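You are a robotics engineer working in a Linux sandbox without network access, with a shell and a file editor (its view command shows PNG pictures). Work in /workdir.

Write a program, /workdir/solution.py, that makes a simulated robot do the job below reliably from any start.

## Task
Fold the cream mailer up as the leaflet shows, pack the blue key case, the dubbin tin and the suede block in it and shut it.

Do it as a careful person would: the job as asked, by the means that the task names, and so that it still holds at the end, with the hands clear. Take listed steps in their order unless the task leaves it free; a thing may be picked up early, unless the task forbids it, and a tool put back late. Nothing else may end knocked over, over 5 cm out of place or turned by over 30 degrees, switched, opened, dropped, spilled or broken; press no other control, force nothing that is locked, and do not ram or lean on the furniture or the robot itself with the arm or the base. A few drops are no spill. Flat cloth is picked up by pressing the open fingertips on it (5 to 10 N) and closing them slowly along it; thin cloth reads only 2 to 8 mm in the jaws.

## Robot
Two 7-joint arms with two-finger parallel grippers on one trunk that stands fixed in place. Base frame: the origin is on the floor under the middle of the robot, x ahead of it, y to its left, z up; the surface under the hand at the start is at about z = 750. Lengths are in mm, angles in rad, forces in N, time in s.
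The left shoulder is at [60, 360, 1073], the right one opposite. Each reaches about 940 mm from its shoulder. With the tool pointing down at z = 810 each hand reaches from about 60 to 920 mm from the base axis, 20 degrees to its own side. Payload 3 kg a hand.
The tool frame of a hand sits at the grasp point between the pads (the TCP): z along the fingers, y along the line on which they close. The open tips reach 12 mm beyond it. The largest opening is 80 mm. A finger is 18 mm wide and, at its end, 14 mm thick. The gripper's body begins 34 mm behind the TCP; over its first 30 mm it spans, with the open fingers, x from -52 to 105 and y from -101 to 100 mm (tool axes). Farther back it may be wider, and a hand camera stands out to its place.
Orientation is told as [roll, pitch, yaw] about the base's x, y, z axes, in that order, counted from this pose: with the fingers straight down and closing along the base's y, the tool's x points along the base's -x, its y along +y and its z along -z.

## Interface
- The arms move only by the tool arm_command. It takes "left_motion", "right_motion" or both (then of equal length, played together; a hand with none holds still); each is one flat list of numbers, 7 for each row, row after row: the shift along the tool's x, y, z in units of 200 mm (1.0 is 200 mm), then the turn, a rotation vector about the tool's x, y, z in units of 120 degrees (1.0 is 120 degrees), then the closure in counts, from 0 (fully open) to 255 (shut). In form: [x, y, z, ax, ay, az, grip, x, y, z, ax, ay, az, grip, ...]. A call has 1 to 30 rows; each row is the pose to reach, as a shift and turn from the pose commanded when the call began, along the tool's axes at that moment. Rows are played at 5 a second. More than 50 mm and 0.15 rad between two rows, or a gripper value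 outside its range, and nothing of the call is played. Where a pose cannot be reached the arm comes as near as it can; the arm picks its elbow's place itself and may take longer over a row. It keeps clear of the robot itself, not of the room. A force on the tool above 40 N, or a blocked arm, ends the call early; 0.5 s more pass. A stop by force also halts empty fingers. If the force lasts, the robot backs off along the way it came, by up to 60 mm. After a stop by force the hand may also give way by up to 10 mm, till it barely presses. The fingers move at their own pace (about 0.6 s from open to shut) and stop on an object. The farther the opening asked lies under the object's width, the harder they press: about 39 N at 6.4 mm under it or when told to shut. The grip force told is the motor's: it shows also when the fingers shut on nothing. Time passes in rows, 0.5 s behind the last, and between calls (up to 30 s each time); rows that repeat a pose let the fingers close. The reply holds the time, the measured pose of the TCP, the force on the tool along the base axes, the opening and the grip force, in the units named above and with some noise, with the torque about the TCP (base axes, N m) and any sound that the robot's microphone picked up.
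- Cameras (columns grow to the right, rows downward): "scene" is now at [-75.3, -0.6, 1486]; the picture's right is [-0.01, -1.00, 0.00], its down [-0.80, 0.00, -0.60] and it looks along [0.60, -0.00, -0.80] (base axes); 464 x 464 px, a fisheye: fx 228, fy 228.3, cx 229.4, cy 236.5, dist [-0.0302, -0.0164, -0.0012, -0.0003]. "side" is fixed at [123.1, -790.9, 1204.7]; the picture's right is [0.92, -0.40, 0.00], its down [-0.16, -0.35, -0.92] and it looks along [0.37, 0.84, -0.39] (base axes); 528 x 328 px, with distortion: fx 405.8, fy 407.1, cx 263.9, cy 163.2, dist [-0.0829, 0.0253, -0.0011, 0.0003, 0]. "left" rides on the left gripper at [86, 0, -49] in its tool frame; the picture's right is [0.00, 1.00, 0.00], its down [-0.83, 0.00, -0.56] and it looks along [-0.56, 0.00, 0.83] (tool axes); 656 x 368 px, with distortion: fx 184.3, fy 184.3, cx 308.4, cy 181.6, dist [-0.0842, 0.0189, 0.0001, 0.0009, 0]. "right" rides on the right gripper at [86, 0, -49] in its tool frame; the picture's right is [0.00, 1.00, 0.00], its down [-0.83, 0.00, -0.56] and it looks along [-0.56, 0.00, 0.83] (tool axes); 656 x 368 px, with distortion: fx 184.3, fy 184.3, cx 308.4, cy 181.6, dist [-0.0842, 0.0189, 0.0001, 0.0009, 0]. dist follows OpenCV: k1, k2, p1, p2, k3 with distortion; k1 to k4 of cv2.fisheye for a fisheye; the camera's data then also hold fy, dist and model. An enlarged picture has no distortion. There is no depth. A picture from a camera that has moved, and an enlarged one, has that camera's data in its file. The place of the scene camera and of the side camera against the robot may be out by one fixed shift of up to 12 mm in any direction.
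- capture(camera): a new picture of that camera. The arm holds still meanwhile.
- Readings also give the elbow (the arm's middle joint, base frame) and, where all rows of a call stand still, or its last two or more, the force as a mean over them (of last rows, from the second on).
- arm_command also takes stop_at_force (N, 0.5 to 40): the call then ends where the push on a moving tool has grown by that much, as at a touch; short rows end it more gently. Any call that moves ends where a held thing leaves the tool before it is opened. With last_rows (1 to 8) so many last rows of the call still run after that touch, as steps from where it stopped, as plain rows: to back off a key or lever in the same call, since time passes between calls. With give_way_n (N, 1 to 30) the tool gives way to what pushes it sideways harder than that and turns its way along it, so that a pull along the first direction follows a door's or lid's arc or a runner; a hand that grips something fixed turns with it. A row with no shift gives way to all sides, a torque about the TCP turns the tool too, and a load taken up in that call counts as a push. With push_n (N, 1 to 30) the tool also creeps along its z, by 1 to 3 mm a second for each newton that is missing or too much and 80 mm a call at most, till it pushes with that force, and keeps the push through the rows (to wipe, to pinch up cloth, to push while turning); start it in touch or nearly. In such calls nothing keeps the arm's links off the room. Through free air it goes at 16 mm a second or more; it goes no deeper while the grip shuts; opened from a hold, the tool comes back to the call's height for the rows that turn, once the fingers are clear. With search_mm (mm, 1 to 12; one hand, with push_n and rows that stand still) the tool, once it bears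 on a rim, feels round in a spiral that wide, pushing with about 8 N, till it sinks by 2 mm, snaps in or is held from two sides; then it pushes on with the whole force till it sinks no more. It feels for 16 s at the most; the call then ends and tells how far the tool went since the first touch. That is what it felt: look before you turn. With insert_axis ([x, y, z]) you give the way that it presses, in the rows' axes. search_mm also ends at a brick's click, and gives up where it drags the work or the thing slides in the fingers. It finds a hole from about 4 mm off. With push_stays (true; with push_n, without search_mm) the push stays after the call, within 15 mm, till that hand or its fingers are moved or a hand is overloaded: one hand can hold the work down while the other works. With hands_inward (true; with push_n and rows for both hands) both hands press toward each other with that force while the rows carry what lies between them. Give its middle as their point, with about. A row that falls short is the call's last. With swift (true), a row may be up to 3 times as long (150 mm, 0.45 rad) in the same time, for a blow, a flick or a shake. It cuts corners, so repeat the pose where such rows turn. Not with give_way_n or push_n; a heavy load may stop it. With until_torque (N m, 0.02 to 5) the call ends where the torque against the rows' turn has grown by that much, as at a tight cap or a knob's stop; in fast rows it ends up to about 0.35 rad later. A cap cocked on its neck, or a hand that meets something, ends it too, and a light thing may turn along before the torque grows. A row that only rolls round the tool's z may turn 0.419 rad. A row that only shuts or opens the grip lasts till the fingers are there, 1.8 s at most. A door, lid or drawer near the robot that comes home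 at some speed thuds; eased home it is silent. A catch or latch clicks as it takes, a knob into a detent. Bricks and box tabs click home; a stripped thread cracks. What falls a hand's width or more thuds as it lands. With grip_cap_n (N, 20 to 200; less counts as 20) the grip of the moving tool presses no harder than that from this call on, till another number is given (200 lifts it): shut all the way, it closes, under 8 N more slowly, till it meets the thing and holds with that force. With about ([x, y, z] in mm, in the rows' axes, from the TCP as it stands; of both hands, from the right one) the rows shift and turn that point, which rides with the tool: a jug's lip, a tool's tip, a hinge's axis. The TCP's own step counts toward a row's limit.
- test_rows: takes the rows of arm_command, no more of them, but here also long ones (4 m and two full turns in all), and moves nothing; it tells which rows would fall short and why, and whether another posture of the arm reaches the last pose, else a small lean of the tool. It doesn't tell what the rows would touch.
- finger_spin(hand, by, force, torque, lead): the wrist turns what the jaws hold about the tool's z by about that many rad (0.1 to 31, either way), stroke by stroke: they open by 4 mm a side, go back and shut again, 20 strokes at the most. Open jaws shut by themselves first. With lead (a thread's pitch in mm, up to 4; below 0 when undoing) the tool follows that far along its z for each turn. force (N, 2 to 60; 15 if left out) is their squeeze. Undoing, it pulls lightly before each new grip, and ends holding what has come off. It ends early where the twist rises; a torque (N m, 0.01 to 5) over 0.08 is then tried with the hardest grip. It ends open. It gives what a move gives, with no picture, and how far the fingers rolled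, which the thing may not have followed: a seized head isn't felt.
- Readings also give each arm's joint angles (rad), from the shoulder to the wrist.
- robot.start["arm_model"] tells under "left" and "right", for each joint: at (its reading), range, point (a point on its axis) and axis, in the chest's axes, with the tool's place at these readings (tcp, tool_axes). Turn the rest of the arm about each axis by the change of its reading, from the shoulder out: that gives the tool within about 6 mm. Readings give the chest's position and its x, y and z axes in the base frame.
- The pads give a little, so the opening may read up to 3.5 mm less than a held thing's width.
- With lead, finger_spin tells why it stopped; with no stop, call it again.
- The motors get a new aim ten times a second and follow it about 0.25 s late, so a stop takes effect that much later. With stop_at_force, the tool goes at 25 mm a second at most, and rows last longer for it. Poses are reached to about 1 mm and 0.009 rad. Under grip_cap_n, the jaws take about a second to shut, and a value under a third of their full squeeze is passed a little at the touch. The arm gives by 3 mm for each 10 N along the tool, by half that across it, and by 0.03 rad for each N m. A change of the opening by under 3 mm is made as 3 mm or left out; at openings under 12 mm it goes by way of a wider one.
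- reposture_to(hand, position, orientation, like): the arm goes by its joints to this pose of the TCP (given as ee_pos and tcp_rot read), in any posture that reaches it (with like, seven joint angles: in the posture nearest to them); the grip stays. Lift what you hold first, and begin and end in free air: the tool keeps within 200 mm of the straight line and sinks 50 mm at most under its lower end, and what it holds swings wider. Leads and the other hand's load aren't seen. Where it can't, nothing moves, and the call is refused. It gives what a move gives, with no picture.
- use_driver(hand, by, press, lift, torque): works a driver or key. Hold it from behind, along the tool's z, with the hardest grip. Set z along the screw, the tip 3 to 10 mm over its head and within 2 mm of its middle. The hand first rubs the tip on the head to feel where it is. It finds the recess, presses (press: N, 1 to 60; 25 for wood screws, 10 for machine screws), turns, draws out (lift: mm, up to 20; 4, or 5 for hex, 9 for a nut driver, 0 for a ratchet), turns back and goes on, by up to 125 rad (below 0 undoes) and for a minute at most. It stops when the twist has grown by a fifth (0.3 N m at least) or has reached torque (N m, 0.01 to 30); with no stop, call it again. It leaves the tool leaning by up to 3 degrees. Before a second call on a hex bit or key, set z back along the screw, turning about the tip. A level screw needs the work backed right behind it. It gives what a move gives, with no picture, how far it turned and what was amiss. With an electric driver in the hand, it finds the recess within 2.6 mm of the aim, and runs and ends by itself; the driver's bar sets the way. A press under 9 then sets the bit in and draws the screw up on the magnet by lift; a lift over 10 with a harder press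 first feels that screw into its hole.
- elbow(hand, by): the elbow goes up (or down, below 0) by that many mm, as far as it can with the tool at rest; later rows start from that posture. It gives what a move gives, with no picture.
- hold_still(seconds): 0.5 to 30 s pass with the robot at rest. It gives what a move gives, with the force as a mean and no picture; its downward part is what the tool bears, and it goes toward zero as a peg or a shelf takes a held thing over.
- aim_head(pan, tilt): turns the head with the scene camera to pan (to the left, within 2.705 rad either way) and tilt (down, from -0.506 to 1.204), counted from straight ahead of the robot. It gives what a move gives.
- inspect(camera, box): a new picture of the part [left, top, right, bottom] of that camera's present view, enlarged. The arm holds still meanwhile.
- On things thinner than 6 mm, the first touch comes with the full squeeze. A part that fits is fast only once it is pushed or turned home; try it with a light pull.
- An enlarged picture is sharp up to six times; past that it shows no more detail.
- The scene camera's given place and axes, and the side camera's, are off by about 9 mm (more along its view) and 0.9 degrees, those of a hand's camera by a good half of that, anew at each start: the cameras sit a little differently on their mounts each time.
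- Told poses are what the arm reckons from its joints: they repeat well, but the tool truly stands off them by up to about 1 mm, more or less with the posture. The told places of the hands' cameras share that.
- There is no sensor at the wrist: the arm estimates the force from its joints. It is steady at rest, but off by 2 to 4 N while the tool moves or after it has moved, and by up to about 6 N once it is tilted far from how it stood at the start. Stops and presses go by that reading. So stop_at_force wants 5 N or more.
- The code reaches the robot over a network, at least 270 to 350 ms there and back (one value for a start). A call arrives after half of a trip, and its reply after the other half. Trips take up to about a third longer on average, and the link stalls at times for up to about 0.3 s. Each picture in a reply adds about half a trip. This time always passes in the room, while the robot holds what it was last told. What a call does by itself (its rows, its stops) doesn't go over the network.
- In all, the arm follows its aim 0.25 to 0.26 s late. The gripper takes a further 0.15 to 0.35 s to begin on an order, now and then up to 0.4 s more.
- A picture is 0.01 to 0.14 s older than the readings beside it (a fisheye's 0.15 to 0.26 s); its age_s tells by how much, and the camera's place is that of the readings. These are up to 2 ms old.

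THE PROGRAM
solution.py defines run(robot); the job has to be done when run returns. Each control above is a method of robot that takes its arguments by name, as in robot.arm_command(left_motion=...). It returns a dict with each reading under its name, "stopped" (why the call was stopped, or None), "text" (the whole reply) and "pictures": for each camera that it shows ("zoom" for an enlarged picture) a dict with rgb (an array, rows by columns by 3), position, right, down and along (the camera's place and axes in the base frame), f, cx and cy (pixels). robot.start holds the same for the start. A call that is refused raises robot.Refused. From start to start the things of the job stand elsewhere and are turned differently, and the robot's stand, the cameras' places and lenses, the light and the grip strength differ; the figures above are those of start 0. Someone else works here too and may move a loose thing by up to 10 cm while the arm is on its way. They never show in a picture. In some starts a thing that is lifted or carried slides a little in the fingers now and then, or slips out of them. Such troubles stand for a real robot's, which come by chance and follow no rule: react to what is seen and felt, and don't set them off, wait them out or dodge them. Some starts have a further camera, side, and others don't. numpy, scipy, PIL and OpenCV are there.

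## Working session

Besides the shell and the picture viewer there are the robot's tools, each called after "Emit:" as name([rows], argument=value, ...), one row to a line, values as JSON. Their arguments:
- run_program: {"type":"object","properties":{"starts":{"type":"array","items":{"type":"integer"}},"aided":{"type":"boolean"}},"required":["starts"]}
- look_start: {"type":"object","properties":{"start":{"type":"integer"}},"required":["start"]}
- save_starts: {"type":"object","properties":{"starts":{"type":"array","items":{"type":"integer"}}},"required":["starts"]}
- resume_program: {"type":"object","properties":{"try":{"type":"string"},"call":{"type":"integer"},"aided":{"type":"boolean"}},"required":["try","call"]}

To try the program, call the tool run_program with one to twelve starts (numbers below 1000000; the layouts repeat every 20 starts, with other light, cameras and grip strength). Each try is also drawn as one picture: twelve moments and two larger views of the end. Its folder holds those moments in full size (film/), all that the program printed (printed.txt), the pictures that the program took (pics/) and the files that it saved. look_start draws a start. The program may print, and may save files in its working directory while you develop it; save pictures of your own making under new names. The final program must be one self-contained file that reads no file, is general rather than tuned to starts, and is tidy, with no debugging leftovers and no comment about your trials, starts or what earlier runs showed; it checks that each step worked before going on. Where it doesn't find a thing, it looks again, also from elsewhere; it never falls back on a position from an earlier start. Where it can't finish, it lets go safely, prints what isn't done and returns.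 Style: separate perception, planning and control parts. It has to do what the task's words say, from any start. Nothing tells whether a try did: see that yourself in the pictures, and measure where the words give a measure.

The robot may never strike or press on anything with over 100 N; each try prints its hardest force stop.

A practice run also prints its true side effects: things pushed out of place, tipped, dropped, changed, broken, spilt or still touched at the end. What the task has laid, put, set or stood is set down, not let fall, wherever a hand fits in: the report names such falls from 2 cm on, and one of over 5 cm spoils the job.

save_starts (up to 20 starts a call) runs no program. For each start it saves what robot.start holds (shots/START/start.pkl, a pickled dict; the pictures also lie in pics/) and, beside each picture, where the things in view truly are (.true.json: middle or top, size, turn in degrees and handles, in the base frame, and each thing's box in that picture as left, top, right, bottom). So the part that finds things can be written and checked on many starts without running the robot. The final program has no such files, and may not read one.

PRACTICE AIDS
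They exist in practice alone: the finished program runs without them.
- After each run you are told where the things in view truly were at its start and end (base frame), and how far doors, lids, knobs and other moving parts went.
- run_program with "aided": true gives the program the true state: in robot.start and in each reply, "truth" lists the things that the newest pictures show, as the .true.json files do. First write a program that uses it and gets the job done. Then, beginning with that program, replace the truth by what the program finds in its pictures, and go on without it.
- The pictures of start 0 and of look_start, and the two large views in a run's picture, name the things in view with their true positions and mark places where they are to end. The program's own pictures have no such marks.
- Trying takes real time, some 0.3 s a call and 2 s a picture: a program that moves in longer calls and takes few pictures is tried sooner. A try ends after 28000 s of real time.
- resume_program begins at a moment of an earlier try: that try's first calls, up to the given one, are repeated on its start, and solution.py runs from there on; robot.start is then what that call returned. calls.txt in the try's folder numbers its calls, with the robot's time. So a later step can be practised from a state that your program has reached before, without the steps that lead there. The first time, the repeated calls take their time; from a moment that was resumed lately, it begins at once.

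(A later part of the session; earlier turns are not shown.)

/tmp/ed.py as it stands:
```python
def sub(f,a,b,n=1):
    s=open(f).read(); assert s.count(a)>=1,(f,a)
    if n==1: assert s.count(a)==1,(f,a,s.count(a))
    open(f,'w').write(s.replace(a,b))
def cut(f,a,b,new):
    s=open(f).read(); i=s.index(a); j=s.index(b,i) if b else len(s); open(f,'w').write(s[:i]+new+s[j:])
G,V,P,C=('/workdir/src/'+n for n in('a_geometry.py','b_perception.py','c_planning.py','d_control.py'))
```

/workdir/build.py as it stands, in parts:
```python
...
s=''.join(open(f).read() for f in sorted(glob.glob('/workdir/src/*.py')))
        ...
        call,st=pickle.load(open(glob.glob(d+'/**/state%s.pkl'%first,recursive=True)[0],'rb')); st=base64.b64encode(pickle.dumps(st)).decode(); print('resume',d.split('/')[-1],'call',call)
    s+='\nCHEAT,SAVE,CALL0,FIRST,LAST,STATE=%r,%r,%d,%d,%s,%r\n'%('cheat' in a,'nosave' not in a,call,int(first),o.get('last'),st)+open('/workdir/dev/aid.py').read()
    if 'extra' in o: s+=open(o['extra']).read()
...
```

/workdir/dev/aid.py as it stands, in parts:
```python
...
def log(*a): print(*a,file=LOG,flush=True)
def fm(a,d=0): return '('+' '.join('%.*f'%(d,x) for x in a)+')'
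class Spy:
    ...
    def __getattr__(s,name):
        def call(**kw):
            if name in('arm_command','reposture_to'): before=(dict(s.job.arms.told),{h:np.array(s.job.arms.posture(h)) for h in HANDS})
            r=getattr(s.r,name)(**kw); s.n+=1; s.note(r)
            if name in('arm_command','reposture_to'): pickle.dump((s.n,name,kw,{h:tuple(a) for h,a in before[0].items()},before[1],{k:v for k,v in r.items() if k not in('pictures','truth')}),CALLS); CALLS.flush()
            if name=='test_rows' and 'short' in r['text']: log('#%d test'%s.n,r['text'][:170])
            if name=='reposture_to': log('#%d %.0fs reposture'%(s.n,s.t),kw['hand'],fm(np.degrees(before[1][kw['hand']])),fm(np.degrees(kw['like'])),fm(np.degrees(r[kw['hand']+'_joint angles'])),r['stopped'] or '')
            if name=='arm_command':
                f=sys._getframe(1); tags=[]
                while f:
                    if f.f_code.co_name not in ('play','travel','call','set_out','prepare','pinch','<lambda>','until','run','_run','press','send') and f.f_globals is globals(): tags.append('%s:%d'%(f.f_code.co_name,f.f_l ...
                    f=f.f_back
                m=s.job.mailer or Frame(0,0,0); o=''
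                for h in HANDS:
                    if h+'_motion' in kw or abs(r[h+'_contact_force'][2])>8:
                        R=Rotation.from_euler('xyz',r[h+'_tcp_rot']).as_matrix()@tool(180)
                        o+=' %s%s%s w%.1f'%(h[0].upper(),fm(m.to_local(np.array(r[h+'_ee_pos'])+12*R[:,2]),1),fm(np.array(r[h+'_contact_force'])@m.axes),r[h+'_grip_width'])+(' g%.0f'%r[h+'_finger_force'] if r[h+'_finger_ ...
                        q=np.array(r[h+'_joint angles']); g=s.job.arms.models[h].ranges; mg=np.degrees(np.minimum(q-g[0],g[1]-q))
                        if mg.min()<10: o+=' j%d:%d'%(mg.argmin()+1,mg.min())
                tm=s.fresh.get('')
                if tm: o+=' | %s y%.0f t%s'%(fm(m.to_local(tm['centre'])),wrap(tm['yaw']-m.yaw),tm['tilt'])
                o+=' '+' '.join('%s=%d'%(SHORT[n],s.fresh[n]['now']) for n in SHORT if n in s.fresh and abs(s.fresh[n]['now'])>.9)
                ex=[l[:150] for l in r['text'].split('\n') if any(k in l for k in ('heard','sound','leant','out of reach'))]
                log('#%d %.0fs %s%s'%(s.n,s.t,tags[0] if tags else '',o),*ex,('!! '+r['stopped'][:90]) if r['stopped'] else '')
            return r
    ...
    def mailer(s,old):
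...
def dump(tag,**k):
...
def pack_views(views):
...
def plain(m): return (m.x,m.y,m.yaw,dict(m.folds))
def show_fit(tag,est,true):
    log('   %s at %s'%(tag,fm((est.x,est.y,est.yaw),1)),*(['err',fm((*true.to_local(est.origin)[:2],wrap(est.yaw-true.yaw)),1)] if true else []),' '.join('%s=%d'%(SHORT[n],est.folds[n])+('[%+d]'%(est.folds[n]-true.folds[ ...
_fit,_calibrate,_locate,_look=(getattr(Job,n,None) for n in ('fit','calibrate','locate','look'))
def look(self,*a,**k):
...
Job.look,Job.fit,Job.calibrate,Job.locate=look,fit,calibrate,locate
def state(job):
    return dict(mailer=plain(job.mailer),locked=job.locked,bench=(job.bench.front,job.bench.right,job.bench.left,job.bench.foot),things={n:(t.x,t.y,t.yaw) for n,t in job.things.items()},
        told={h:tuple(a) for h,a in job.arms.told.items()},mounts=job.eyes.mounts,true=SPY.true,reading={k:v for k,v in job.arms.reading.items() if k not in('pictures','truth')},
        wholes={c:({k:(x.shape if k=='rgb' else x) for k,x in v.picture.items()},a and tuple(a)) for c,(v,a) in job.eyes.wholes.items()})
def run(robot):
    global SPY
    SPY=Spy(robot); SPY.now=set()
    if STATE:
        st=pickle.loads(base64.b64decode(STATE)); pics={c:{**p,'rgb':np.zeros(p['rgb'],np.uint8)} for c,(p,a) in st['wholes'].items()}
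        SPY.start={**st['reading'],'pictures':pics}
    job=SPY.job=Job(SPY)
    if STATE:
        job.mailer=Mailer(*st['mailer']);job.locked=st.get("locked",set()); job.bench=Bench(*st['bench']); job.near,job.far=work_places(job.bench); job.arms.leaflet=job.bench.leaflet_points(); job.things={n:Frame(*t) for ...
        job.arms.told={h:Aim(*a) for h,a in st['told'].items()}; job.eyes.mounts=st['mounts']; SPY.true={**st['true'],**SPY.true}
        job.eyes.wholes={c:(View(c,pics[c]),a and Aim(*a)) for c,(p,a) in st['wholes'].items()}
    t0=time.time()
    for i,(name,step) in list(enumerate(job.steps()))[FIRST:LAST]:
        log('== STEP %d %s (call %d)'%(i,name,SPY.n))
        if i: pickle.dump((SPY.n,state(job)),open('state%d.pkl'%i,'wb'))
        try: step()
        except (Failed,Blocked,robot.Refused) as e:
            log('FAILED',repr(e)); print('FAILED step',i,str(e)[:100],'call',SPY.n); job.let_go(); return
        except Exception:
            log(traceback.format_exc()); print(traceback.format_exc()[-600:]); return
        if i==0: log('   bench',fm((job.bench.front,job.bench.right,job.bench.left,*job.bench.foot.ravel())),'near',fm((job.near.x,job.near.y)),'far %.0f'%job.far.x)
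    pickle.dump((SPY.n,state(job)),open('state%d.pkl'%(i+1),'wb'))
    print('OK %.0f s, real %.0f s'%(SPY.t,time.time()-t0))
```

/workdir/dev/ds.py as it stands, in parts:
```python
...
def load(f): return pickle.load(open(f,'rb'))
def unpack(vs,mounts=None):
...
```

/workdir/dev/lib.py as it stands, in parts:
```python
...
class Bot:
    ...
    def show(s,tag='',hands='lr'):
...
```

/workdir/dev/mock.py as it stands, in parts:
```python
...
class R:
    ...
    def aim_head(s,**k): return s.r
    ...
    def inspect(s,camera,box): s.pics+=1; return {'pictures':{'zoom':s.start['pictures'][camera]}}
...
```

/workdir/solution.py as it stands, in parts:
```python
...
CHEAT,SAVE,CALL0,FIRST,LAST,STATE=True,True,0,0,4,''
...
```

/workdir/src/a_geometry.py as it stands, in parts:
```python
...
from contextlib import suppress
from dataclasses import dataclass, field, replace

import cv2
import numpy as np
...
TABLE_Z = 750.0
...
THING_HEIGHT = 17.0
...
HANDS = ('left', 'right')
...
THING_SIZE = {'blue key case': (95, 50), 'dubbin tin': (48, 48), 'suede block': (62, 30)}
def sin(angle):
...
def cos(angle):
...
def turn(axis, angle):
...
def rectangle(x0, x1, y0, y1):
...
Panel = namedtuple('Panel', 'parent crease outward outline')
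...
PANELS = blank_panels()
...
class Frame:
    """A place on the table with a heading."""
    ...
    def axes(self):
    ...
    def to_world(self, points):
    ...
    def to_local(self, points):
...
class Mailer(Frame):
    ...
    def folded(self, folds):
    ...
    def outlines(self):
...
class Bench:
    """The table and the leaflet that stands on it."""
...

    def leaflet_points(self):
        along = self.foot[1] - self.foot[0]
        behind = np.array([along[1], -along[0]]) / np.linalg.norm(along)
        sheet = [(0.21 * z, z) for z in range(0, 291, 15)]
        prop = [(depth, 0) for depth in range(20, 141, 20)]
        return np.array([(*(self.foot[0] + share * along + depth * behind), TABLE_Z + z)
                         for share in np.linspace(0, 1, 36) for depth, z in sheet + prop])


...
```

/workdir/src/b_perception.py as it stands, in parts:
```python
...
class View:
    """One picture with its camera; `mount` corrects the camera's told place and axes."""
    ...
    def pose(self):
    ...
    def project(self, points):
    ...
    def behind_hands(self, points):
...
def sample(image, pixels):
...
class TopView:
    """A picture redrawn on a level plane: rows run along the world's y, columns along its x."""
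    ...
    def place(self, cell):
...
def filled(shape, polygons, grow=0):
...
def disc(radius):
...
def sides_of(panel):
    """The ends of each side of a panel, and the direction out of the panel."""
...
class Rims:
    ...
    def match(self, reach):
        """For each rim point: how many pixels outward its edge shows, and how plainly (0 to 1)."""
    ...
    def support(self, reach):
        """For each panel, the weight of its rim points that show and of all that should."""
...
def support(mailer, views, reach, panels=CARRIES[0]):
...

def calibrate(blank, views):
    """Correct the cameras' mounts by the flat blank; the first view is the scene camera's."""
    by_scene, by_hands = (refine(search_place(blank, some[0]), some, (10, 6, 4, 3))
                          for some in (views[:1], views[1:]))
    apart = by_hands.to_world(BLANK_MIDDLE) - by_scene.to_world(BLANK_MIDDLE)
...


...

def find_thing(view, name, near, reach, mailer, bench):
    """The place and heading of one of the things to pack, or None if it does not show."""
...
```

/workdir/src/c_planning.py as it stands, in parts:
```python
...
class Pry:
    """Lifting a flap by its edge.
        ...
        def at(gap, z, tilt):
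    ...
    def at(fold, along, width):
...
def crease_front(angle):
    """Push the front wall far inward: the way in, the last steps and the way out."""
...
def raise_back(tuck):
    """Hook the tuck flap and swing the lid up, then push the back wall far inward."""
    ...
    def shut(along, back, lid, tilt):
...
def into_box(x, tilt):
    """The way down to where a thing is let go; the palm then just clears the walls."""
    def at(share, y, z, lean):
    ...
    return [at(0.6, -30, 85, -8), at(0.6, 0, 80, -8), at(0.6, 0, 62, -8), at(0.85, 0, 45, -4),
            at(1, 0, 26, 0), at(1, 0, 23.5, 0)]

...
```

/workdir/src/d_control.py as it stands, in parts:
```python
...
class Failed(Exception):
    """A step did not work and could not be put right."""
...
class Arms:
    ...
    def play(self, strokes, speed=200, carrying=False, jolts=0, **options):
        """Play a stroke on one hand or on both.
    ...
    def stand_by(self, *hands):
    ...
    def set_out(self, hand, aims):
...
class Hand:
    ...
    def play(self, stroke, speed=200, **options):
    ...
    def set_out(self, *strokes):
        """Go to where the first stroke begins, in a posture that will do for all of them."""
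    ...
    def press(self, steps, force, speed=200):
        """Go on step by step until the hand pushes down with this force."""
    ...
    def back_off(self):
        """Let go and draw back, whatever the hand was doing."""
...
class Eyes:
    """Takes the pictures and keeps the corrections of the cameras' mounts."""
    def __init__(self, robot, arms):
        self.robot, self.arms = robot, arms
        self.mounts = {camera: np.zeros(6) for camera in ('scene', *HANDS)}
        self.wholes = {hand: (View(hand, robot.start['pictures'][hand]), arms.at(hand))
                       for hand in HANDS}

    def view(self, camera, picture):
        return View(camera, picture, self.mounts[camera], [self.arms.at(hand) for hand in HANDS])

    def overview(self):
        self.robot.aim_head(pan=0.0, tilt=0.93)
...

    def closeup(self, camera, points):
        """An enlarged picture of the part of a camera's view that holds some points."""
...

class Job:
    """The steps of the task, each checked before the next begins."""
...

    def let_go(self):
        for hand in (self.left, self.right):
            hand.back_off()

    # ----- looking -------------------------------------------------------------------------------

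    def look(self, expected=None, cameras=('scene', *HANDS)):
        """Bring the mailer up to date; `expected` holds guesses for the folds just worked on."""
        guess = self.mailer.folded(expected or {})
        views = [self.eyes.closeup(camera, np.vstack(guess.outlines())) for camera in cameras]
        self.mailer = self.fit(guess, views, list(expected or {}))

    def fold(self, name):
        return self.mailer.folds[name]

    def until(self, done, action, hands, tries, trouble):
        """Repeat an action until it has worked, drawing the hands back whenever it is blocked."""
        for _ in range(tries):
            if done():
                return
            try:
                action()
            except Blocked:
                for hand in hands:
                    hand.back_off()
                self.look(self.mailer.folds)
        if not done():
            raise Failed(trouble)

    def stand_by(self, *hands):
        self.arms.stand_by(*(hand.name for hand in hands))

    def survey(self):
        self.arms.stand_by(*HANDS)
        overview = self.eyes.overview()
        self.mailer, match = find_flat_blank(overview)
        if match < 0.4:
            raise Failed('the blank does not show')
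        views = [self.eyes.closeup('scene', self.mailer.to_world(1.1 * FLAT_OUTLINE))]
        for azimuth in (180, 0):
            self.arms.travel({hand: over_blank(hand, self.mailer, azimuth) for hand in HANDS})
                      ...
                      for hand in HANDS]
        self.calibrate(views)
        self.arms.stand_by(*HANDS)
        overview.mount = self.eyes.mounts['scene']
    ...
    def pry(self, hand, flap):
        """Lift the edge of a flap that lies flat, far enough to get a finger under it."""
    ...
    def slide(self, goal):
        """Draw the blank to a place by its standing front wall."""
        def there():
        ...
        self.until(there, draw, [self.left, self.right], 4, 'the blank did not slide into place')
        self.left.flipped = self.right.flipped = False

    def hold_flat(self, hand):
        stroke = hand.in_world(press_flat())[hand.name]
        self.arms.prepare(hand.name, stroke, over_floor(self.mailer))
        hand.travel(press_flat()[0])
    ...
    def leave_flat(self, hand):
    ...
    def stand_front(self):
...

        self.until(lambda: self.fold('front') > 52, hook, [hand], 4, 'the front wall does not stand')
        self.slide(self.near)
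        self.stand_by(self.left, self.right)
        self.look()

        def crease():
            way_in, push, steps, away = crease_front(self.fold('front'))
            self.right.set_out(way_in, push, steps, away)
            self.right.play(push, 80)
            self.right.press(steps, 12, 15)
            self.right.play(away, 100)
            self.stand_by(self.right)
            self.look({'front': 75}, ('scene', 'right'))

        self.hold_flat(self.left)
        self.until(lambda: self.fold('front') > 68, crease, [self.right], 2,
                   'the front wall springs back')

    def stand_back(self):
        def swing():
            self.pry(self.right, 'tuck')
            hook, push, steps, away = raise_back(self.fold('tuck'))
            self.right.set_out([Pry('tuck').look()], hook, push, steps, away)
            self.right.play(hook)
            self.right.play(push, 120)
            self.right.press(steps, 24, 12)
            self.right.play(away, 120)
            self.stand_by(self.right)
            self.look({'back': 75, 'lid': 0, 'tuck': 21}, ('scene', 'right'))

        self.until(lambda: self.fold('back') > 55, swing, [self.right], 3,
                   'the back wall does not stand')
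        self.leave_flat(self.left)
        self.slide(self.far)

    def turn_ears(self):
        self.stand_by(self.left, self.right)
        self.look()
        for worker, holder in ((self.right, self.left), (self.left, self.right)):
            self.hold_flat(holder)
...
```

```bash
cd /workdir; python3 - <<'E'
exec(open('/tmp/ed.py').read())
cut(V,"def find_thing",None,'''def likeness(name, colours):
    """How much colours, told against those of their ground, are like a thing's own (0 to 1)."""
    redness, yellowness, light = np.moveaxis(colours, -1, 0)
    return np.clip({'blue key case': -1.6 * yellowness - 0.6 * redness - 0.25,
                    'dubbin tin': 2 * redness - 1.2 * yellowness - 0.1,
                    'suede block': np.minimum(2 * yellowness - 3 * redness + light - 0.1,
                                              12 * yellowness + 2.2)}[name], 0, 1)


def thing_rim(name):
    """Points round the coloured top of a thing, with their outward directions."""
    length, width = THING_SIZE[name]
    if length == width:
        outward = np.array([(cos(angle), sin(angle), 0) for angle in range(0, 360, 10)])
        return outward * (width / 2 - 2.5), outward
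    sides = sides_of(Panel(None, None, None, rectangle(-length / 2, length / 2, -width / 2, width / 2)))
    rim = np.array([(*(first + share * (last - first)), 0, *outward, 0)
                    for first, last, outward in sides for share in np.linspace(0.15, 0.85, 9)])
    return rim[:, :3], rim[:, 3:]


def fit_thing(view, name, guess, ground):
    """A thing's place and heading, by where its colour ends."""
    image = likeness(name, view.channels - ground).astype(np.float32)
    rim, outward = thing_rim(name)
    facing = outward @ guess.to_local(view.pose()[0]) > (outward * rim).sum(1)
    rim[:, 2] = np.where(facing, 5, 13) if name == 'blue key case' else THING_HEIGHT

    def contrast(pose, gap):
        inner, outer = (sample(image, view.project(pose.to_world(rim + by * outward))[None])
                        for by in (-gap, gap))
        return (inner - outer).mean()

    for step in (4, 2, 1, 0.5):
        guess = max((Frame(guess.x + x * step, guess.y + y * step, guess.yaw + spin * step)
                     for x, y, spin in product((0, -1, 1, -2, 2), repeat=3)),
                    key=lambda pose: contrast(pose, step + 0.8) + contrast(pose, 3))
    return guess


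def find_on_table(view, name, near, reach, mailer, bench):
    """The place and heading of one of the things to pack, or None if it does not show."""
    top = TopView(view, near, reach, 2.0, THING_HEIGHT - 4)
    x, y = top.points[..., 0], top.points[..., 1]
    hidden = [view.project(outline) for outline in mailer.outlines()]
    hidden.append(cv2.convexHull(view.project(bench.leaflet_points()).astype(np.float32))[:, 0])
    hidden = filled((view.height, view.width), hidden, 2).astype(np.float32)
    free = top.seen & (sample(hidden, top.pixels) == 0)
    free &= (x > bench.front - 30) & (y > bench.right - 20) & (y < bench.left + 20)
    free[free] = ~view.behind_hands(top.points[free])
    if free.sum() * top.step ** 2 < 10000:
        return None
    colours = sample(view.channels, top.pixels)
    ground = np.median(colours[free], axis=0)
    image = (likeness(name, colours - ground) * free).astype(np.float32)
    best = (0.4, None)
    for yaw in range(0, 180, 180 if name == 'dubbin tin' else 10):
        hull = cv2.convexHull(np.float32(thing_rim(name)[0] @ turn(Z, yaw)[:2].T))[:, 0]
        inside = filled((71, 71), [hull / top.step + 35])
        ring = cv2.dilate(np.uint8(inside), disc(7)) - cv2.dilate(np.uint8(inside), disc(2))
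        template = np.float32(inside / inside.sum() - ring / ring.sum())
        _, score, _, cell = cv2.minMaxLoc(cv2.filter2D(image, -1, template))
        if score > best[0]:
            best = score, Frame(*top.place(cell), yaw)
    SCORE[:] = best[:1]
    return best[1] and fit_thing(view, name, best[1], ground)


def find_in_box(view, name, mailer):
    """Roughly where a thing lies in the open box, or None if it does not show there."""
    def colours_at(places):
        return cv2.blur(sample(view.channels, view.project(mailer.to_world(places))), (3, 3))

    places = np.array([[(x, y, THING_HEIGHT) for x in range(-80, 81, 2)] for y in range(-18, 51, 2)])
    wall = [[(x, 55, z) for x in range(-70, 71, 10)] for z in (35, 45, 55)]
    colours = colours_at(places) - np.median(colours_at(wall), axis=(0, 1))
    redness, yellowness, light = np.moveaxis(colours, -1, 0)
    own = ((yellowness > 0.05) & (np.abs(redness) < 0.1) & (light > 0.3) if name == 'suede block'
           else likeness(name, colours) > 0.4)
    SCORE[:] = [4 * own.sum()]
    if 4 * own.sum() > 400:
        return Frame(*mailer.to_world(places[own].mean(0))[:2], mailer.yaw + 90)
SCORE=[]
''')
sub(G,"from dataclasses import dataclass, field, replace\n","from dataclasses import dataclass, field, replace\nfrom itertools import product\n")
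E
cat > dev/t_thing.py <<'E'
exec(open('/workdir/dev/ds.py').read())
E={}; S={}; B={}; t0=time.time()
for tag,n,vs,mounts,t,m,b in load('/workdir/dev/things.pkl'):
    v=unpack(vs,mounts)[0]; m=Mailer(*m); b=Bench(*b); inbox=np.abs(m.to_local(t['centre'])[:2]).max()<80; ov=tag[-2:]=='ov'
    if inbox:
        for k in THING_SIZE: find_in_box(v,k,m); B.setdefault((k,n),[]).append(int(SCORE[0]))
        if find_on_table(v,n,t['centre'],250,m,b): print(tag,n,'FALSE',SCORE)
        continue
    f=find_on_table(v,n,*(((520,0),620) if ov else (np.add(t['centre'],(11,-7,0)),150)),m,b); key=(n,'ov' if ov else v.camera=='scene')
    e=f and np.array([*turn(Z,-t['yaw'])[:2,:2]@(f.x-t['centre'][0],f.y-t['centre'][1]),((f.yaw-t['yaw']+90)%180-90)*(n!='dubbin tin')])
    if e is None or np.abs(e).max()>(9 if ov else 3): print(tag,n,v.camera,e,'%.2f'%SCORE[0])
    if e is not None: E.setdefault(key,[]).append(e); S.setdefault(key,[]).append(SCORE[0])
for k,e in E.items(): print(k,len(e),np.median(np.abs(e),0),np.percentile(np.abs(e),95,axis=0),np.percentile(S[k],(0,10,50)).round(2).tolist())
for k,x in B.items(): print(k,x)
print(time.time()-t0)
E
export OMP_NUM_THREADS=1 OPENBLAS_NUM_THREADS=1; python3 dev/t_thing.py 2>&1 | tail -50
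```

```text
045_start23/018 suede block scene [-4.   0.5 -0.5] 0.88
045_start34/ov dubbin tin scene None 0.40
048_start25/018 suede block scene [ 3.1 -0.3  0. ] 0.88
048_start34/ov dubbin tin scene None 0.40
('blue key case', 'ov') 24 [4.2 4.2 1. ] [7.4 5.8 2. ] [0.68, 0.68, 0.72]
('dubbin tin', 'ov') 22 [2.7 3.  0. ] [4.7 6.3 0. ] [0.41, 0.43, 0.47]
('suede block', 'ov') 24 [1.5 2.6 1. ] [4.3 3.8 2.4] [0.65, 0.7, 0.78]
('blue key case', True) 24 [1.1 1.  0.5] [2.1 2.4 1. ] [0.84, 0.85, 0.89]
('dubbin tin', True) 24 [0.6 0.7 0. ] [1.5 1.5 0. ] [0.68, 0.7, 0.72]
('suede block', True) 24 [1.8 1.2 0.5] [3.1 2.2 0.5] [0.85, 0.87, 0.88]
('dubbin tin', False) 53 [1.  0.5 0. ] [2.1 1.6 0. ] [0.61, 0.65, 0.72]
('blue key case', False) 41 [1.5 0.5 0. ] [2.  1.5 1. ] [0.56, 0.59, 0.73]
('suede block', False) 46 [0.5 0.5 0.2] [1.6 1.8 1. ] [0.57, 0.59, 0.66]
('blue key case', 'blue key case') [2612, 2612, 2580, 2420, 2384, 2504]
('dubbin tin', 'blue key case') [0, 0, 0, 0, 0, 0]
('suede block', 'blue key case') [0, 0, 0, 0, 0, 0]
('blue key case', 'dubbin tin') [2576, 2524, 2520, 2416, 2360, 2440]
('dubbin tin', 'dubbin tin') [1396, 1368, 1388, 1364, 1364, 1400]
('suede block', 'dubbin tin') [0, 0, 0, 0, 0, 0]
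('blue key case', 'suede block') [2600, 2560, 2556, 2380, 2416, 2468]
('dubbin tin', 'suede block') [1408, 1356, 1380, 1368, 1368, 1380]
('suede block', 'suede block') [1036, 1040, 1096, 976, 1060, 1084]
234.47698974609375
```

```bash
cd /workdir; python3 - <<'E'
import glob,re,numpy as np
n=0
for f in sorted(glob.glob('runs/04[4-9]*/log.txt')+glob.glob('runs/05*/log.txt')):
    last={}; n+=1; carried=set(); lm=None; L=open(f).read().split('\n')
    for i,l in enumerate(L):
        m=re.match(r'   (blue key case|dubbin tin|suede block) at \((\S+) (\S+) (\S+)\)',l)
        if m:
            p=np.array([float(m[2]),float(m[3])])
            if m[1] in last and np.linalg.norm(p-last[m[1]][0])>6 and not any(' g' in x and ('pick_up' in x) for x in L[last[m[1]][1]:i]): print(f[5:16],i,m[1],last[m[1]][0],p)
            last[m[1]]=(p,i)
        m=re.match(r'   (look \S+|calib) at \((\S+) (\S+) (\S+)\)',l)
        if m:
            p=np.array([float(m[2]),float(m[3])])
            if lm is not None and np.linalg.norm(p-lm[0])>14 and not any('draw:' in x for x in L[lm[1]:i]): print(f[5:16],i,'mailer',lm[0],p,L[i-1][:50])
            lm=(p,i)
print(n)
E
grep -h -o '!! .*' runs/04[4-9]*/log.txt runs/05*/log.txt | sed 's/[0-9.]\+/N/g' | sort | uniq -c | sort -rn | head; ls runs/048_start24 | grep -v pkl
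```

```text
044_start0/ 17 dubbin tin [ 428. -261.] [ 497. -279.]
044_start1/ 17 blue key case [533. 226.] [617. 276.]
044_start1/ 84 mailer [391.8   0.5] [452.4  68. ] #114 241s front_hand:1247 R(14.8 -67.9 150.0)(1 -1
044_start1/ 91 mailer [562.8 139. ] [610.1  83.9] #125 261s front_hand:1247 L(-14.9 -66.7 149.5)(0 -
044_start1/ 98 mailer [717.4  22.2] [722.1  45.9] #136 284s front_hand:1247 R(13.4 -67.4 149.9)(-0 -
044_start14 17 blue key case [587. 334.] [608. 336.]
044_start14 25 dubbin tin [ 401. -285.] [ 377. -284.]
044_start14 32 suede block [ 619. -249.] [ 638. -284.]
044_start17 26 suede block [ 618. -174.] [ 607. -279.]
044_start17 215 blue key case [623. 300.] [566. 287.]
044_start17 224 blue key case [566. 287.] [451.  47.]
044_start17 227 dubbin tin [ 423. -266.] [ 339. -281.]
044_start17 234 dubbin tin [ 339. -281.] [451. -39.]
044_start17 244 suede block [ 607. -279.] [450.   3.]
044_start17 265 mailer [451.7   3.3] [480.    0.7] #346 744s stand_by:1159 L(-191.6 -31.1 279.8)(-1 -
045_start20 19 dubbin tin [ 428. -261.] [ 341. -288.]
045_start22 30 dubbin tin [ 631. -185.] [ 627. -277.]
045_start22 40 suede block [ 429. -212.] [ 376. -278.]
045_start23 18 blue key case [667. 376.] [680. 407.]
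045_start23 28 dubbin tin [ 491. -146.] [ 590. -192.]
045_start23 37 suede block [ 702. -169.] [ 701. -193.]
045_start24 18 dubbin tin [ 708. -251.] [ 704. -273.]
045_start24 28 suede block [ 307. -217.] [ 345. -282.]
045_start24 149 mailer [491.3  -2.7] [457.4 -51.5] #197 409s stand_by:1137 L(-299.2 -11.2 388.7)(3 1 
045_start24 156 mailer [457.4 -51.5] [447.1 -94.7] #206 429s back_off:1197 L(-25.0 22.5 63.9)(-1 1 -2
045_start24 164 mailer [447.1 -94.7] [486.1 -96.2] #217 459s stand_by:1137 L(-336.1 202.0 388.1)(1 0 
045_start24 171 mailer [486.1 -96.2] [523.3 -90. ] #226 475s back_off:1197 L(-100.8 -22.6 170.9)(0 1 
045_start24 178 mailer [523.3 -90. ] [561.3 -82.9] #236 494s back_off:1197 L(-99.7 -23.0 171.7)(1 -0 
045_start26 18 blue key case [502. 341.] [609. 339.]
045_start26 27 dubbin tin [ 621. -203.] [ 620. -231.]
045_start26 36 suede block [747. -97.] [ 721. -231.]
045_start26 212 mailer [489.7  51.1] [495.9  28.7] #268 621s stand_by:1137 R(348.7 -16.4 388.2)(-2 -3
045_start29 18 blue key case [490. 380.] [614. 401.]
045_start29 27 dubbin tin [ 646. -102.] [ 674. -179.]
045_start29 36 suede block [ 573. -176.] [ 583. -199.]
045_start29 229 blue key case [614. 401.] [495. 137.]
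045_start29 240 dubbin tin [ 674. -179.] [493.  52.]
045_start29 251 suede block [ 583. -199.] [494.  95.]
045_start29 285 mailer [499.4 104.3] [516.3 103.7] #357 847s stand_by:1137 L(-192.9 -25.0 388.2)(3 1 
045_start30 19 dubbin tin [ 397. -253.] [ 350. -287.]
045_start30 33 suede block [ 597. -233.] [ 601. -267.]
045_start30 41 suede block [ 601. -267.] [ 601. -277.]
045_start31 18 blue key case [537. 274.] [612. 280.]
045_start31 27 dubbin tin [ 462. -381.] [ 592. -380.]
045_start31 36 suede block [ 774. -329.] [ 772. -351.]
045_start31 66 mailer [ 627.  -165.6] [ 628.  -150.8] #80 165s back_off:1197 R(-33.5 -60.9 155.2)(1 -2 -
045_start34 18 blue key case [587. 334.] [617. 330.]
045_start34 28 dubbin tin [ 401. -285.] [ 376. -280.]
045_start34 38 suede block [ 619. -249.] [ 627. -290.]
045_start37 18 dubbin tin [ 423. -266.] [ 526. -276.]
045_start37 27 suede block [ 618. -175.] [ 616. -347.]
045_start37 99 mailer [278.3 -45.3] [254.1 -41. ] #135 296s back_off:1197 R(-41.0 66.5 331.5)(1 2 -2
045_start38 18 blue key case [694. 280.] [693. 342.]
045_start38 31 dubbin tin [ 724. -172.] [ 724. -184.]
045_start38 37 dubbin tin [ 724. -184.] [ 723. -206.]
045_start39 18 blue key case [578. 332.] [612. 336.]
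045_start39 27 dubbin tin [ 569. -248.] [ 592. -304.]
045_start39 36 suede block [ 737. -217.] [ 732. -274.]
046_start24 19 dubbin tin [ 708. -251.] [ 704. -273.]
046_start24 28 suede block [ 307. -217.] [ 393. -282.]
046_start31 19 blue key case [537. 274.] [613. 280.]
046_start31 29 dubbin tin [ 462. -381.] [ 592. -380.]
046_start31 39 suede block [ 774. -329.] [ 773. -350.]
046_start34 18 blue key case [587. 334.] [617. 330.]
046_start34 28 dubbin tin [ 401. -285.] [ 395. -281.]
046_start38 24 blue key case [694. 280.] [697. 335.]
046_start38 32 blue key case [697. 335.] [696. 342.]
046_start38 42 dubbin tin [ 724. -172.] [ 726. -208.]
046_start39 18 blue key case [578. 332.] [611. 337.]
046_start39 28 dubbin tin [ 569. -248.] [ 592. -304.]
046_start39 37 suede block [ 737. -217.] [ 731. -273.]
047_start31 19 blue key case [537. 274.] [612. 279.]
047_start31 29 dubbin tin [ 462. -381.] [ 592. -380.]
047_start31 39 suede block [ 774. -329.] [ 772. -349.]
047_start34 18 blue key case [587. 334.] [617. 331.]
047_start34 28 dubbin tin [ 401. -285.] [ 597. -350.]
047_start34 38 suede block [ 619. -249.] [ 666. -280.]
047_start39 18 blue key case [578. 332.] [612. 335.]
047_start39 28 dubbin tin [ 569. -248.] [ 592. -303.]
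047_start39 37 suede block [ 737. -217.] [ 731. -273.]
048_start21 19 blue key case [533. 226.] [614. 274.]
048_start24 19 dubbin tin [ 708. -251.] [ 705. -272.]
048_start24 28 suede block [ 307. -217.] [ 595. -301.]
048_start24 243 blue key case [624. 351.] [495.  43.]
048_start24 259 dubbin tin [ 705. -272.] [ 745. -328.]
048_start24 269 dubbin tin [ 745. -328.] [493. -41.]
048_start24 280 suede block [ 595. -301.] [492.   1.]
048_start24 315 mailer [498.3  10.5] [521.  13.] #428 860s stand_by:1209 L(-286.6 -22.7 388.9)(2 1 
048_start25 19 blue key case [642. 331.] [581. 325.]
048_start25 28 blue key case [581. 325.] [615. 325.]
048_start25 38 dubbin tin [ 427. -273.] [ 705. -325.]
048_start25 48 suede block [ 632. -260.] [ 617. -274.]
048_start27 19 blue key case [643. 181.] [645. 274.]
048_start27 29 suede block [ 524. -262.] [ 734. -325.]
048_start27 249 blue key case [645. 274.] [494.  45.]
048_start27 260 dubbin tin [ 640. -297.] [495. -38.]
048_start27 271 suede block [ 734. -325.] [494.   3.]
048_start28 19 blue key case [472. 361.] [616. 355.]
048_start28 29 dubbin tin [ 385. -218.] [ 386. -243.]
048_start29 19 blue key case [490. 380.] [614. 403.]
048_start29 29 dubbin tin [ 646. -102.] [ 674. -179.]
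048_start29 38 suede block [ 573. -176.] [ 764. -218.]
048_start31 19 blue key case [537. 274.] [612. 280.]
048_start31 29 dubbin tin [ 462. -381.] [ 591. -380.]
048_start31 44 suede block [ 774. -329.] [ 773. -345.]
048_start31 365 blue key case [612. 280.] [497.  40.]
048_start31 376 dubbin tin [ 591. -380.] [493. -42.]
048_start31 387 suede block [ 772. -350.] [494.   0.]
048_start31 430 mailer [499.4   2.5] [525.    1.7] #593 1147s stand_by:1209 L(-292.8 -33.8 388.2)(1 -
048_start32 19 blue key case [549. 298.] [585. 287.]
048_start32 29 dubbin tin [ 489. -299.] [ 567. -304.]
048_start33 19 dubbin tin [ 629. -183.] [ 628. -240.]
048_start33 28 suede block [ 474. -154.] [ 728. -239.]
048_start33 291 blue key case [607. 377.] [495.  79.]
048_start33 302 dubbin tin [ 628. -240.] [496.  -5.]
048_start33 313 suede block [ 728. -239.] [494.  37.]
048_start33 355 mailer [498.7  42.3] [519.4  43.3] #470 964s stand_by:1209 L(-254.5 -15.3 388.6)(0 -1
048_start34 18 blue key case [587. 334.] [617. 331.]
048_start34 28 dubbin tin [ 401. -285.] [ 595. -351.]
048_start34 38 suede block [ 619. -249.] [ 667. -280.]
048_start35 19 blue key case [565. 358.] [610. 354.]
048_start35 29 dubbin tin [ 544. -228.] [ 590. -346.]
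048_start35 254 blue key case [610. 354.] [493.  43.]
048_start35 265 dubbin tin [ 590. -346.] [493. -41.]
048_start35 276 suede block [ 666. -278.] [493.   1.]
048_start35 308 mailer [498.3   9.5] [516.7  11. ] #425 845s stand_by:1209 L(-287.2 -25.7 388.3)(-2 0
048_start36 19 dubbin tin [ 486. -256.] [ 642. -304.]
048_start36 29 suede block [ 556. -249.] [ 742. -323.]
049_start21 19 blue key case [533. 226.] [564. 292.]
049_start22 19 dubbin tin [ 631. -185.] [ 627. -276.]
049_start22 28 suede block [ 429. -212.] [ 425. -276.]
049_start22 105 mailer [465.2 104. ] [476.2 113. ] #158 271s lever:1527 R(15.0 -67.1 150.2)(-0 1 -2) 
049_start25 19 blue key case [642. 331.] [587. 327.]
049_start25 29 suede block [ 632. -260.] [ 637. -279.]
049_start27 19 blue key case [643. 181.] [645. 275.]
049_start27 29 suede block [ 524. -262.] [ 524. -279.]
049_start27 92 mailer [497.2 -13.8] [514. -17.] #133 212s lever:1527 R(15.8 -66.0 146.7)(1 -1 -2) 
049_start28 19 dubbin tin [ 385. -218.] [ 386. -250.]
049_start29 18 blue key case [490. 380.] [489. 423.]
049_start29 28 dubbin tin [ 646. -102.] [ 678. -187.]
049_start29 92 mailer [492.  99.] [485.4  85. ] #133 228s lever:1527 L(-13.9 -66.3 148.3)(-1 1 -0)
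049_start31 19 blue key case [537. 274.] [538. 296.]
049_start31 29 suede block [ 774. -329.] [ 788. -345.]
049_start31 75 mailer [ 630.  -157.6] [ 633.8 -142.2] #104 173s back_off:1305 R(-32.4 -37.2 158.2)(-3 -2
049_start32 19 suede block [ 364. -391.] [ 407. -390.]
049_start34 19 suede block [ 619. -249.] [ 636. -286.]
049_start34 61 mailer [503.8  13.4] [489.   19.8] #87 153s lever:1527 R(14.5 -67.1 148.0)(-0 1 -0) w
049_start34 127 mailer [453.4  45.4] [440.   52.4] #187 323s lever:1527 R(13.7 -66.5 148.0)(-0 -2 -2)
049_start36 19 dubbin tin [ 486. -256.] [ 461. -282.]
049_start36 28 suede block [ 556. -249.] [ 563. -273.]
050_start24 19 dubbin tin [ 708. -251.] [ 704. -272.]
050_start24 28 suede block [ 307. -217.] [ 394. -296.]
050_start29 18 blue key case [490. 380.] [489. 423.]
050_start29 28 dubbin tin [ 646. -102.] [ 678. -186.]
050_start34 19 suede block [ 619. -249.] [ 636. -286.]
051_start29 66 mailer [509.  132.8] [491.4 100. ] #85 158s back_off:1299 L(33.8 -51.2 176.0)(-2 1 -0
051_start36 78 mailer [423.8  27.2] [435.8   8.6] #101 185s hook:1599 R(15.7 -65.6 149.7)(-0 -3 0) w
051_start36 85 mailer [435.8   8.6] [451.4  15.8] #111 212s hook:1599 R(15.8 -66.5 150.0)(-1 -2 -0) 
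53
    116 !! stopped in row N (right hand): the force on the tool passed its limit at N N (the reading
     48 !! stopped in row N (left hand): the force on the tool passed its limit at N N (the readings
      9 !! stopped in row N (right hand): the force on the tool passed its limit at N N (the readin
      6 !! stopped in row N (right hand): the held thing left the tool; the commanded pose is now th
      4 !! stopped in row N (left hand): the force on the tool passed its limit at N N (the reading
      3 !! stopped in row N (right hand): the held thing left the tool; the commanded pose is now the
      3 !! stopped in row N (left hand): the held thing left the tool; the commanded pose is now the
      1 !! stopped in row N (left hand): the held thing left the tool; the commanded pose is now the 
calls.txt
film
film.png
log.txt
pics
printed.txt
solution.py
```

```bash
cd /workdir; python3 - <<'E'
exec(open('/tmp/ed.py').read())
sub(V,"    SCORE[:] = best[:1]\n","")
sub(V,"    SCORE[:] = [4 * own.sum()]\n","")
sub(V,"SCORE=[]\n","")
sub(V,"if 4 * own.sum() > 400:","if own.sum() > 100:")
sub(V,"best = (0.4, None)","best = (0.42, None)")
sub(V,"def calibrate(blank, views):",'''def share_shown(mailer, views):
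    """The share of the mailer's rims that the pictures bear out."""
    shown, due = support(mailer, views, 1.5).sum(1)
    return shown / (due + 1)


def calibrate(blank, views):''')
cut(C,"    def closeup(self","class Job",'''    def closeup(self, camera, points, margin=0):
        """An enlarged picture of the part of a camera's view that holds some points."""
        whole, then = self.wholes[camera]
        points = np.vstack([points + (x, y, 0) for x, y in rectangle(-margin, margin, -margin, margin)])
        if camera == 'scene':
            self.robot.aim_head(pan=0.0, tilt=0.93)
        else:
            now = self.arms.at(camera)
            points = (points - now.tcp) @ now.axes @ then.axes.T + then.tcp
        pixels, size = whole.project(points), np.array([whole.width, whole.height])
        low = np.clip(pixels.min(0) - 8, 0, size - 60)
        high = np.clip(pixels.max(0) + 8, low + 60, size)
        reply = self.robot.inspect(camera=camera, box=[int(edge) for edge in (*low, *high)])
        return self.view(camera, reply['pictures']['zoom'])


''')
cut(C,"    def let_go(self):","    def fold(self",'''    def let_go(self):
        for hand in (self.left, self.right):
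            hand.back_off()
            hand.flipped = False

    def start_over(self):
        """With both hands out of the way, see anew how everything lies."""
        self.stand_by(self.left, self.right)
        if self.bench:
            self.look_anew()
            for name in self.things:
                self.things[name] = self.locate(name)

    # ----- looking -------------------------------------------------------------------------------

    def look(self, expected=None, cameras=('scene', *HANDS)):
        """Bring the mailer up to date; `expected` holds guesses for the folds just worked on."""
        guess = self.mailer.folded(expected or {})
        for margin in (0, 40, 120, 120):
            outline = np.vstack(guess.outlines() + self.mailer.outlines())
            views = [self.eyes.closeup(camera, outline, margin) for camera in cameras]
            found = fit_mailer(guess, views, list(expected or {}))
            if share_shown(found, views) < 0.33:
                cameras = ('scene', *HANDS)
            elif np.linalg.norm(found.origin - guess.origin) > 20 + margin / 2:
                guess = found
            else:
                self.mailer = found
                return
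        raise Failed('the mailer does not show')

    def look_anew(self):
        """Look with no fold taken for granted, but those inside a locked wall."""
        self.look({name: self.fold(name) for name in list(PANELS)[1:]
                   if 'wing' in name or name.split()[0] not in self.locked})

    def locate(self, name, camera='scene'):
        """Look for a thing where it was last seen, then all over the table with each camera."""
        def find(camera, near, reach):
            view = self.eyes.closeup(camera, np.array([near]), reach - 20)
            return (find_on_table(view, name, near, reach, self.mailer, self.bench)
                    or camera == 'scene' and len(self.locked) == 2
                    and find_in_box(view, name, self.mailer))

        if name in self.things and (found := find(camera, self.things[name].origin, 150)):
            return found
        self.stand_by(self.left, self.right)
        for camera, middle in product(('scene', *HANDS), self.bench.patches()):
            if found := find(camera, middle, 250):
                return found
        raise Failed(f'the {name} does not show')

''')
sub(C,"                self.look(self.mailer.folds)\n","                self.look_anew()\n")
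sub(C,"        self.calibrate(views)\n","""        self.mailer = calibrate(self.mailer, views)
        if share_shown(self.mailer, views) < 0.5:
            raise Failed('the cameras disagree about the blank')
""")
sub(C,"        self.arms.stand_by(*HANDS)\n        overview.mount = self.eyes.mounts['scene']\n","        self.arms.stand_by(*HANDS)\n")
sub(C,"        overview = self.eyes.overview()\n","        self.eyes.reset()\n        overview = self.eyes.overview()\n")
sub(C,"""        self.mounts = {camera: np.zeros(6) for camera in ('scene', *HANDS)}
        self.wholes = {hand: (View(hand, robot.start['pictures'][hand]), arms.at(hand))
                       for hand in HANDS}
""","""        self.wholes = {hand: (View(hand, robot.start['pictures'][hand]), arms.at(hand))
                       for hand in HANDS}
        self.reset()

    def reset(self):
        self.mounts = {camera: np.zeros(6) for camera in ('scene', *HANDS)}
""")
sub(G,"    def leaflet_points(self):",'''    def patches(self):
        """Middles of overlapping parts of the table that cover all of it."""
        return [np.array([self.front + x, y, TABLE_Z]) for x in (210, 440)
                for y in np.linspace(self.right + 170, self.left - 170, 3)[[0, 2, 1]]]

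    def leaflet_points(self):''')
# steps that can be repeated
cut(C,"        self.until(lambda: self.fold('front') > 52","    def turn_ears",'''        self.until(lambda: self.fold('front') > 52, hook, [hand], 4, 'the front wall does not stand')
        hand.flipped = False

    def stand_back(self):
        def crease():
            way_in, push, steps, away = crease_front(self.fold('front'))
            self.right.set_out(way_in, push, steps, away)
            self.right.play(push, 80)
            self.right.press(steps, 12, 15)
            self.right.play(away, 100)
            self.stand_by(self.right)
            self.look({'front': 75}, ('scene', 'right'))

        def swing():
            self.pry(self.right, 'tuck')
            hook, push, steps, away = raise_back(self.fold('tuck'))
            self.right.set_out([Pry('tuck').look()], hook, push, steps, away)
            self.right.play(hook)
            self.right.play(push, 120)
            self.right.press(steps, 24, 12)
            self.right.play(away, 120)
            self.stand_by(self.right)
            self.look({'back': 75, 'lid': 0}, ('scene', 'right'))

        if self.fold('back') > 55:
            return
        self.slide(self.near)
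        self.hold_flat(self.left)
        self.until(lambda: self.fold('front') > 68, crease, [self.right], 2,
                   'the front wall springs back')
        self.until(lambda: self.fold('back') > 55, swing, [self.right], 3,
                   'the back wall does not stand')
        self.leave_flat(self.left)

''')
sub(C,"""        self.left.flipped = self.right.flipped = False

    def hold_flat""","""        self.left.flipped = self.right.flipped = False
        self.stand_by(self.left, self.right)
        self.look()

    def hold_flat""")
sub(C,"""    def turn_ears(self):
        self.stand_by(self.left, self.right)
        self.look()
""","""    def turn_ears(self):
        self.slide(self.far)
""")
cut(C,"def run(robot):",None,'''def attempt(job, step):
    """Do a step, taking it up again after trouble. Return the trouble that remains, if any."""
    trouble = None
    for _ in range(3):
        try:
            if trouble:
                job.start_over()
            step()
            return None
        except (Failed, Blocked, job.arms.robot.Refused) as error:
            trouble = error
            job.let_go()
    return trouble


def run(robot):
    job = Job(robot)
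    steps = job.steps()
    for number, (_, step) in enumerate(steps):
        if trouble := attempt(job, step):
            print(f'Stopped: {trouble}. Not done: {", ".join(name for name, _ in steps[number:])}.')
            return
    print('The mailer is folded, packed and shut.')
''')
# things toward the back wall
sub(P,"""            at(1, 0, 26, 0), at(1, 0, 23.5, 0)]""","""            at(1, 1, 28, 0), at(1, 5, 23.5, 0)]""")
sub(P,'''let go; the palm then just clears the walls."""''','''let go, off the front wall; the palm just clears the walls."""''')

A='/workdir/dev/aid.py'
cut(A,"_fit,_calibrate,_locate,_look","def state(job)",'''_fit,_calibrate,_locate,_look,_closeup=fit_mailer,calibrate,Job.locate,Job.look,Eyes.closeup
def look(self,*a,**k):
    SPY.now=set(); _look(self,*a,**k)
def closeup(self,*a,**k):
    SPY.view=_closeup(self,*a,**k); return SPY.view
def fit_mailer(guess,views,loose):
    true=SPY.mailer(guess) if '' in SPY.true else None
    t=time.process_time(); est=true if CHEAT else _fit(guess,views,loose)
    if SAVE: dump('look',guess=plain(guess),loose=loose,views=pack_views(views),true=true and plain(true),fresh=SPY.now,raw=SPY.true,mounts=SPY.job.eyes.mounts,est=plain(est))
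    show_fit('look %.0fs s%.2f'%(time.process_time()-t,share_shown(est,views)),est,None if CHEAT else true); return est
def calibrate(blank,views):
    true=SPY.mailer(blank) if '' in SPY.true else None
    if SAVE: dump('calib',guess=plain(blank),views=pack_views(views),true=true and plain(true),raw=SPY.true,overview=pack_views([SPY.job.eyes.wholes['scene'][0]]))
    est=_calibrate(blank,views)
    show_fit('calib s%.2f'%share_shown(est,views),est,true); return est
def locate(self,name,camera='scene'):
    n=SPY.n; f=_locate(self,name,camera); t=SPY.true.get(name)
    if SAVE: dump('thing',name=name,views=pack_views([SPY.view]),raw=SPY.true,mailer=plain(self.mailer),est=(f.x,f.y,f.yaw))
    log('   %s by %s(%d) at %s'%(name,camera,SPY.n-n,fm((f.x,f.y,f.yaw))),*(['err',fm((f.x-t['centre'][0],f.y-t['centre'][1],(f.yaw-t['yaw']+90)%180-90),1),'z',t['centre'][2]-750,'tilt',t['tilt'],'local',fm(self.mailer.to_local(t['centre'])[:2])] if t else [])); return f
Job.look,Job.locate,Eyes.closeup=look,locate,closeup
_let_go=Job.let_go
def let_go(self):
    log('TROUBLE',repr(sys.exc_info()[1])[:150]); print('trouble at',SPY.n,str(sys.exc_info()[1])[:60]); _let_go(self)
Job.let_go=let_go
''')
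cut(A,"        try: step()","        except Exception:",'''        try:
            if e:=attempt(job,step): log('FAILED',repr(e)); print('FAILED step',i,str(e)[:100],'call',SPY.n); return
''')
sub(A,"not in ('play',","not in ('attempt','play',")
E
cat dev/mock.py | head -50; python3 build.py dev
```

```text
# dry run: kinematics only, every guess comes true; checks clearance to the leaflet
import pickle,json,glob,sys
exec(''.join(open(f).read() for f in sorted(glob.glob('/workdir/src/*.py'))))
class R:
    class Refused(Exception): pass
    def __init__(s,n):
        s.start=pickle.load(open(f'/workdir/shots/{n}/start.pkl','rb')); s.r=dict(s.start); s.r.update(stopped=None,text=''); s.rows=0; s.calls=0; s.q={h:np.array(s.start[h+'_joint angles']) for h in HANDS}; s.M={h:Arm(s.start['arm_model'][h],s.start['chest position']) for h in HANDS}; s.low={}; s.gap={}; s.elb={}; s.resets=0; s.worst=(999,''); s.trace=[]; s.pics=0
        s.th={t['name']:t for fn in glob.glob(f'/workdir/shots/{n}/pics/*.true.json') for t in json.load(open(fn))['things']}
    def arm_command(s,**k):
        s.calls+=1; f=sys._getframe(1)
        while f.f_code.co_name in('ac','play','travel','press','set_out','prepare','stand_by','pinch','send'): f=f.f_back
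        tag='%s:%d'%(f.f_code.co_name,f.f_lineno)
        for h in HANDS:
            if h+'_motion' in k:
                m=np.array(k[h+'_motion']).reshape(-1,7); assert 1<=len(m)<=30
                A=Rotation.from_euler('xyz',s.r[h+'_tcp_rot']).as_matrix()@tool(180); p=np.array(s.r[h+'_ee_pos']); last=(p,A)
                for row in m:
                    q=p+A@row[:3]*200; B=A@Rotation.from_rotvec(row[3:6]*120,degrees=True).as_matrix()
                    assert np.linalg.norm(q-last[0])<50 and Rotation.from_matrix(last[1].T@B).magnitude()<.15
                    last=(q,B); a=Aim(q,B,80*(1-row[6]/255)); s.trace.append((h,tag,a,s.job.mailer))
                    qq,e=s.M[h].toward(s.q[h][None],a); s.q[h]=qq[0]; s.r[h+'_joint angles']=qq[0]; m_=np.degrees(np.minimum(qq[0]-s.M[h].ranges[0],s.M[h].ranges[1]-qq[0]))
                    if m_.min()-5*e[0]<7: s.low[h[0]+' '+tag]=min(s.low.get(h[0]+' '+tag,(99,0)),(round(m_.min()-5*e[0]),int(m_.argmin())+1))
                    S=s.M[h].spine(qq)[0]; D=np.linalg.norm(S[:,None]-s.M[OTHER[h]].spine(s.q[OTHER[h]][None])[0],axis=-1); k_=h[0]+' '+tag
                    D[7:,7:]=999
                    if D.min()<200: s.gap[k_]=min(s.gap.get(k_,(999,)),(round(D.min()),*map(int,np.unravel_index(D.argmin(),D.shape))))
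                    s.elb[k_]=min(s.elb.get(k_,999),round(-SIDE[h]*S[0,1]))
                    if S[0,0]<-170 or S[6,0]<135: s.gap[k_+' body']=(round(S[0,0]),round(S[6,0]))
                    if s.job.bench and q[0]>s.job.bench.foot[:,0].min()-250: s.worst=min(s.worst,(round(clearance(a,s.job.arms.leaflet if s.leaf is None else s.leaf)),tag))
                s.r[h+'_ee_pos']=q; s.r[h+'_tcp_rot']=Rotation.from_matrix(B@tool(180)).as_euler('xyz'); s.r[h+'_grip_width']=max(a.width,s.w if 'pick_up' in tag else 9 if tag.startswith('lock') else 3)
        s.rows+=len(m); return s.r
    def reposture_to(s,hand,like,**k): s.resets+=1; s.q[hand]=s.r[hand+'_joint angles']=np.array(like); return s.r
    def test_rows(s,**k): return {'text':''}
    def aim_head(s,**k): return s.r
    def capture(s,camera): return s.start
    def inspect(s,camera,box): s.pics+=1; return {'pictures':{'zoom':s.start['pictures'][camera]}}
_ffb=find_flat_blank
def find_flat_blank(v):
    t=CUR.th['cream mailer']; return Mailer(*t['centre'][:2],t['yaw']),1
class J(Job):
    def grasp_for(s,name,to_pack):
        g=Job.grasp_for(s,name,to_pack); s.arms.robot.w=g.span; return g
    def park(s,name,swept):
        Job.park(s,name,swept); h=s.hand_for(s.things[name]); s.things[name].yaw=azimuth_of(s.arms.told[h.name])+(90 if s.arms.told[h.name].width==80 else 0)
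    def fit(s,guess,views,loose): return guess
    def calibrate(s,views):
        t=s.arms.robot.th['cream mailer']; s.mailer=Mailer(*t['centre'][:2],t['yaw'])
    def locate(s,name,camera='scene'):
        t=s.arms.robot.th[name]; return s.things.get(name) or Frame(*t['centre'][:2],t['yaw'])
def dry(n):
    global CUR
2334 lines
```

```bash
cd /workdir; python3 build.py dev last=2
```

```text
2334 lines
```

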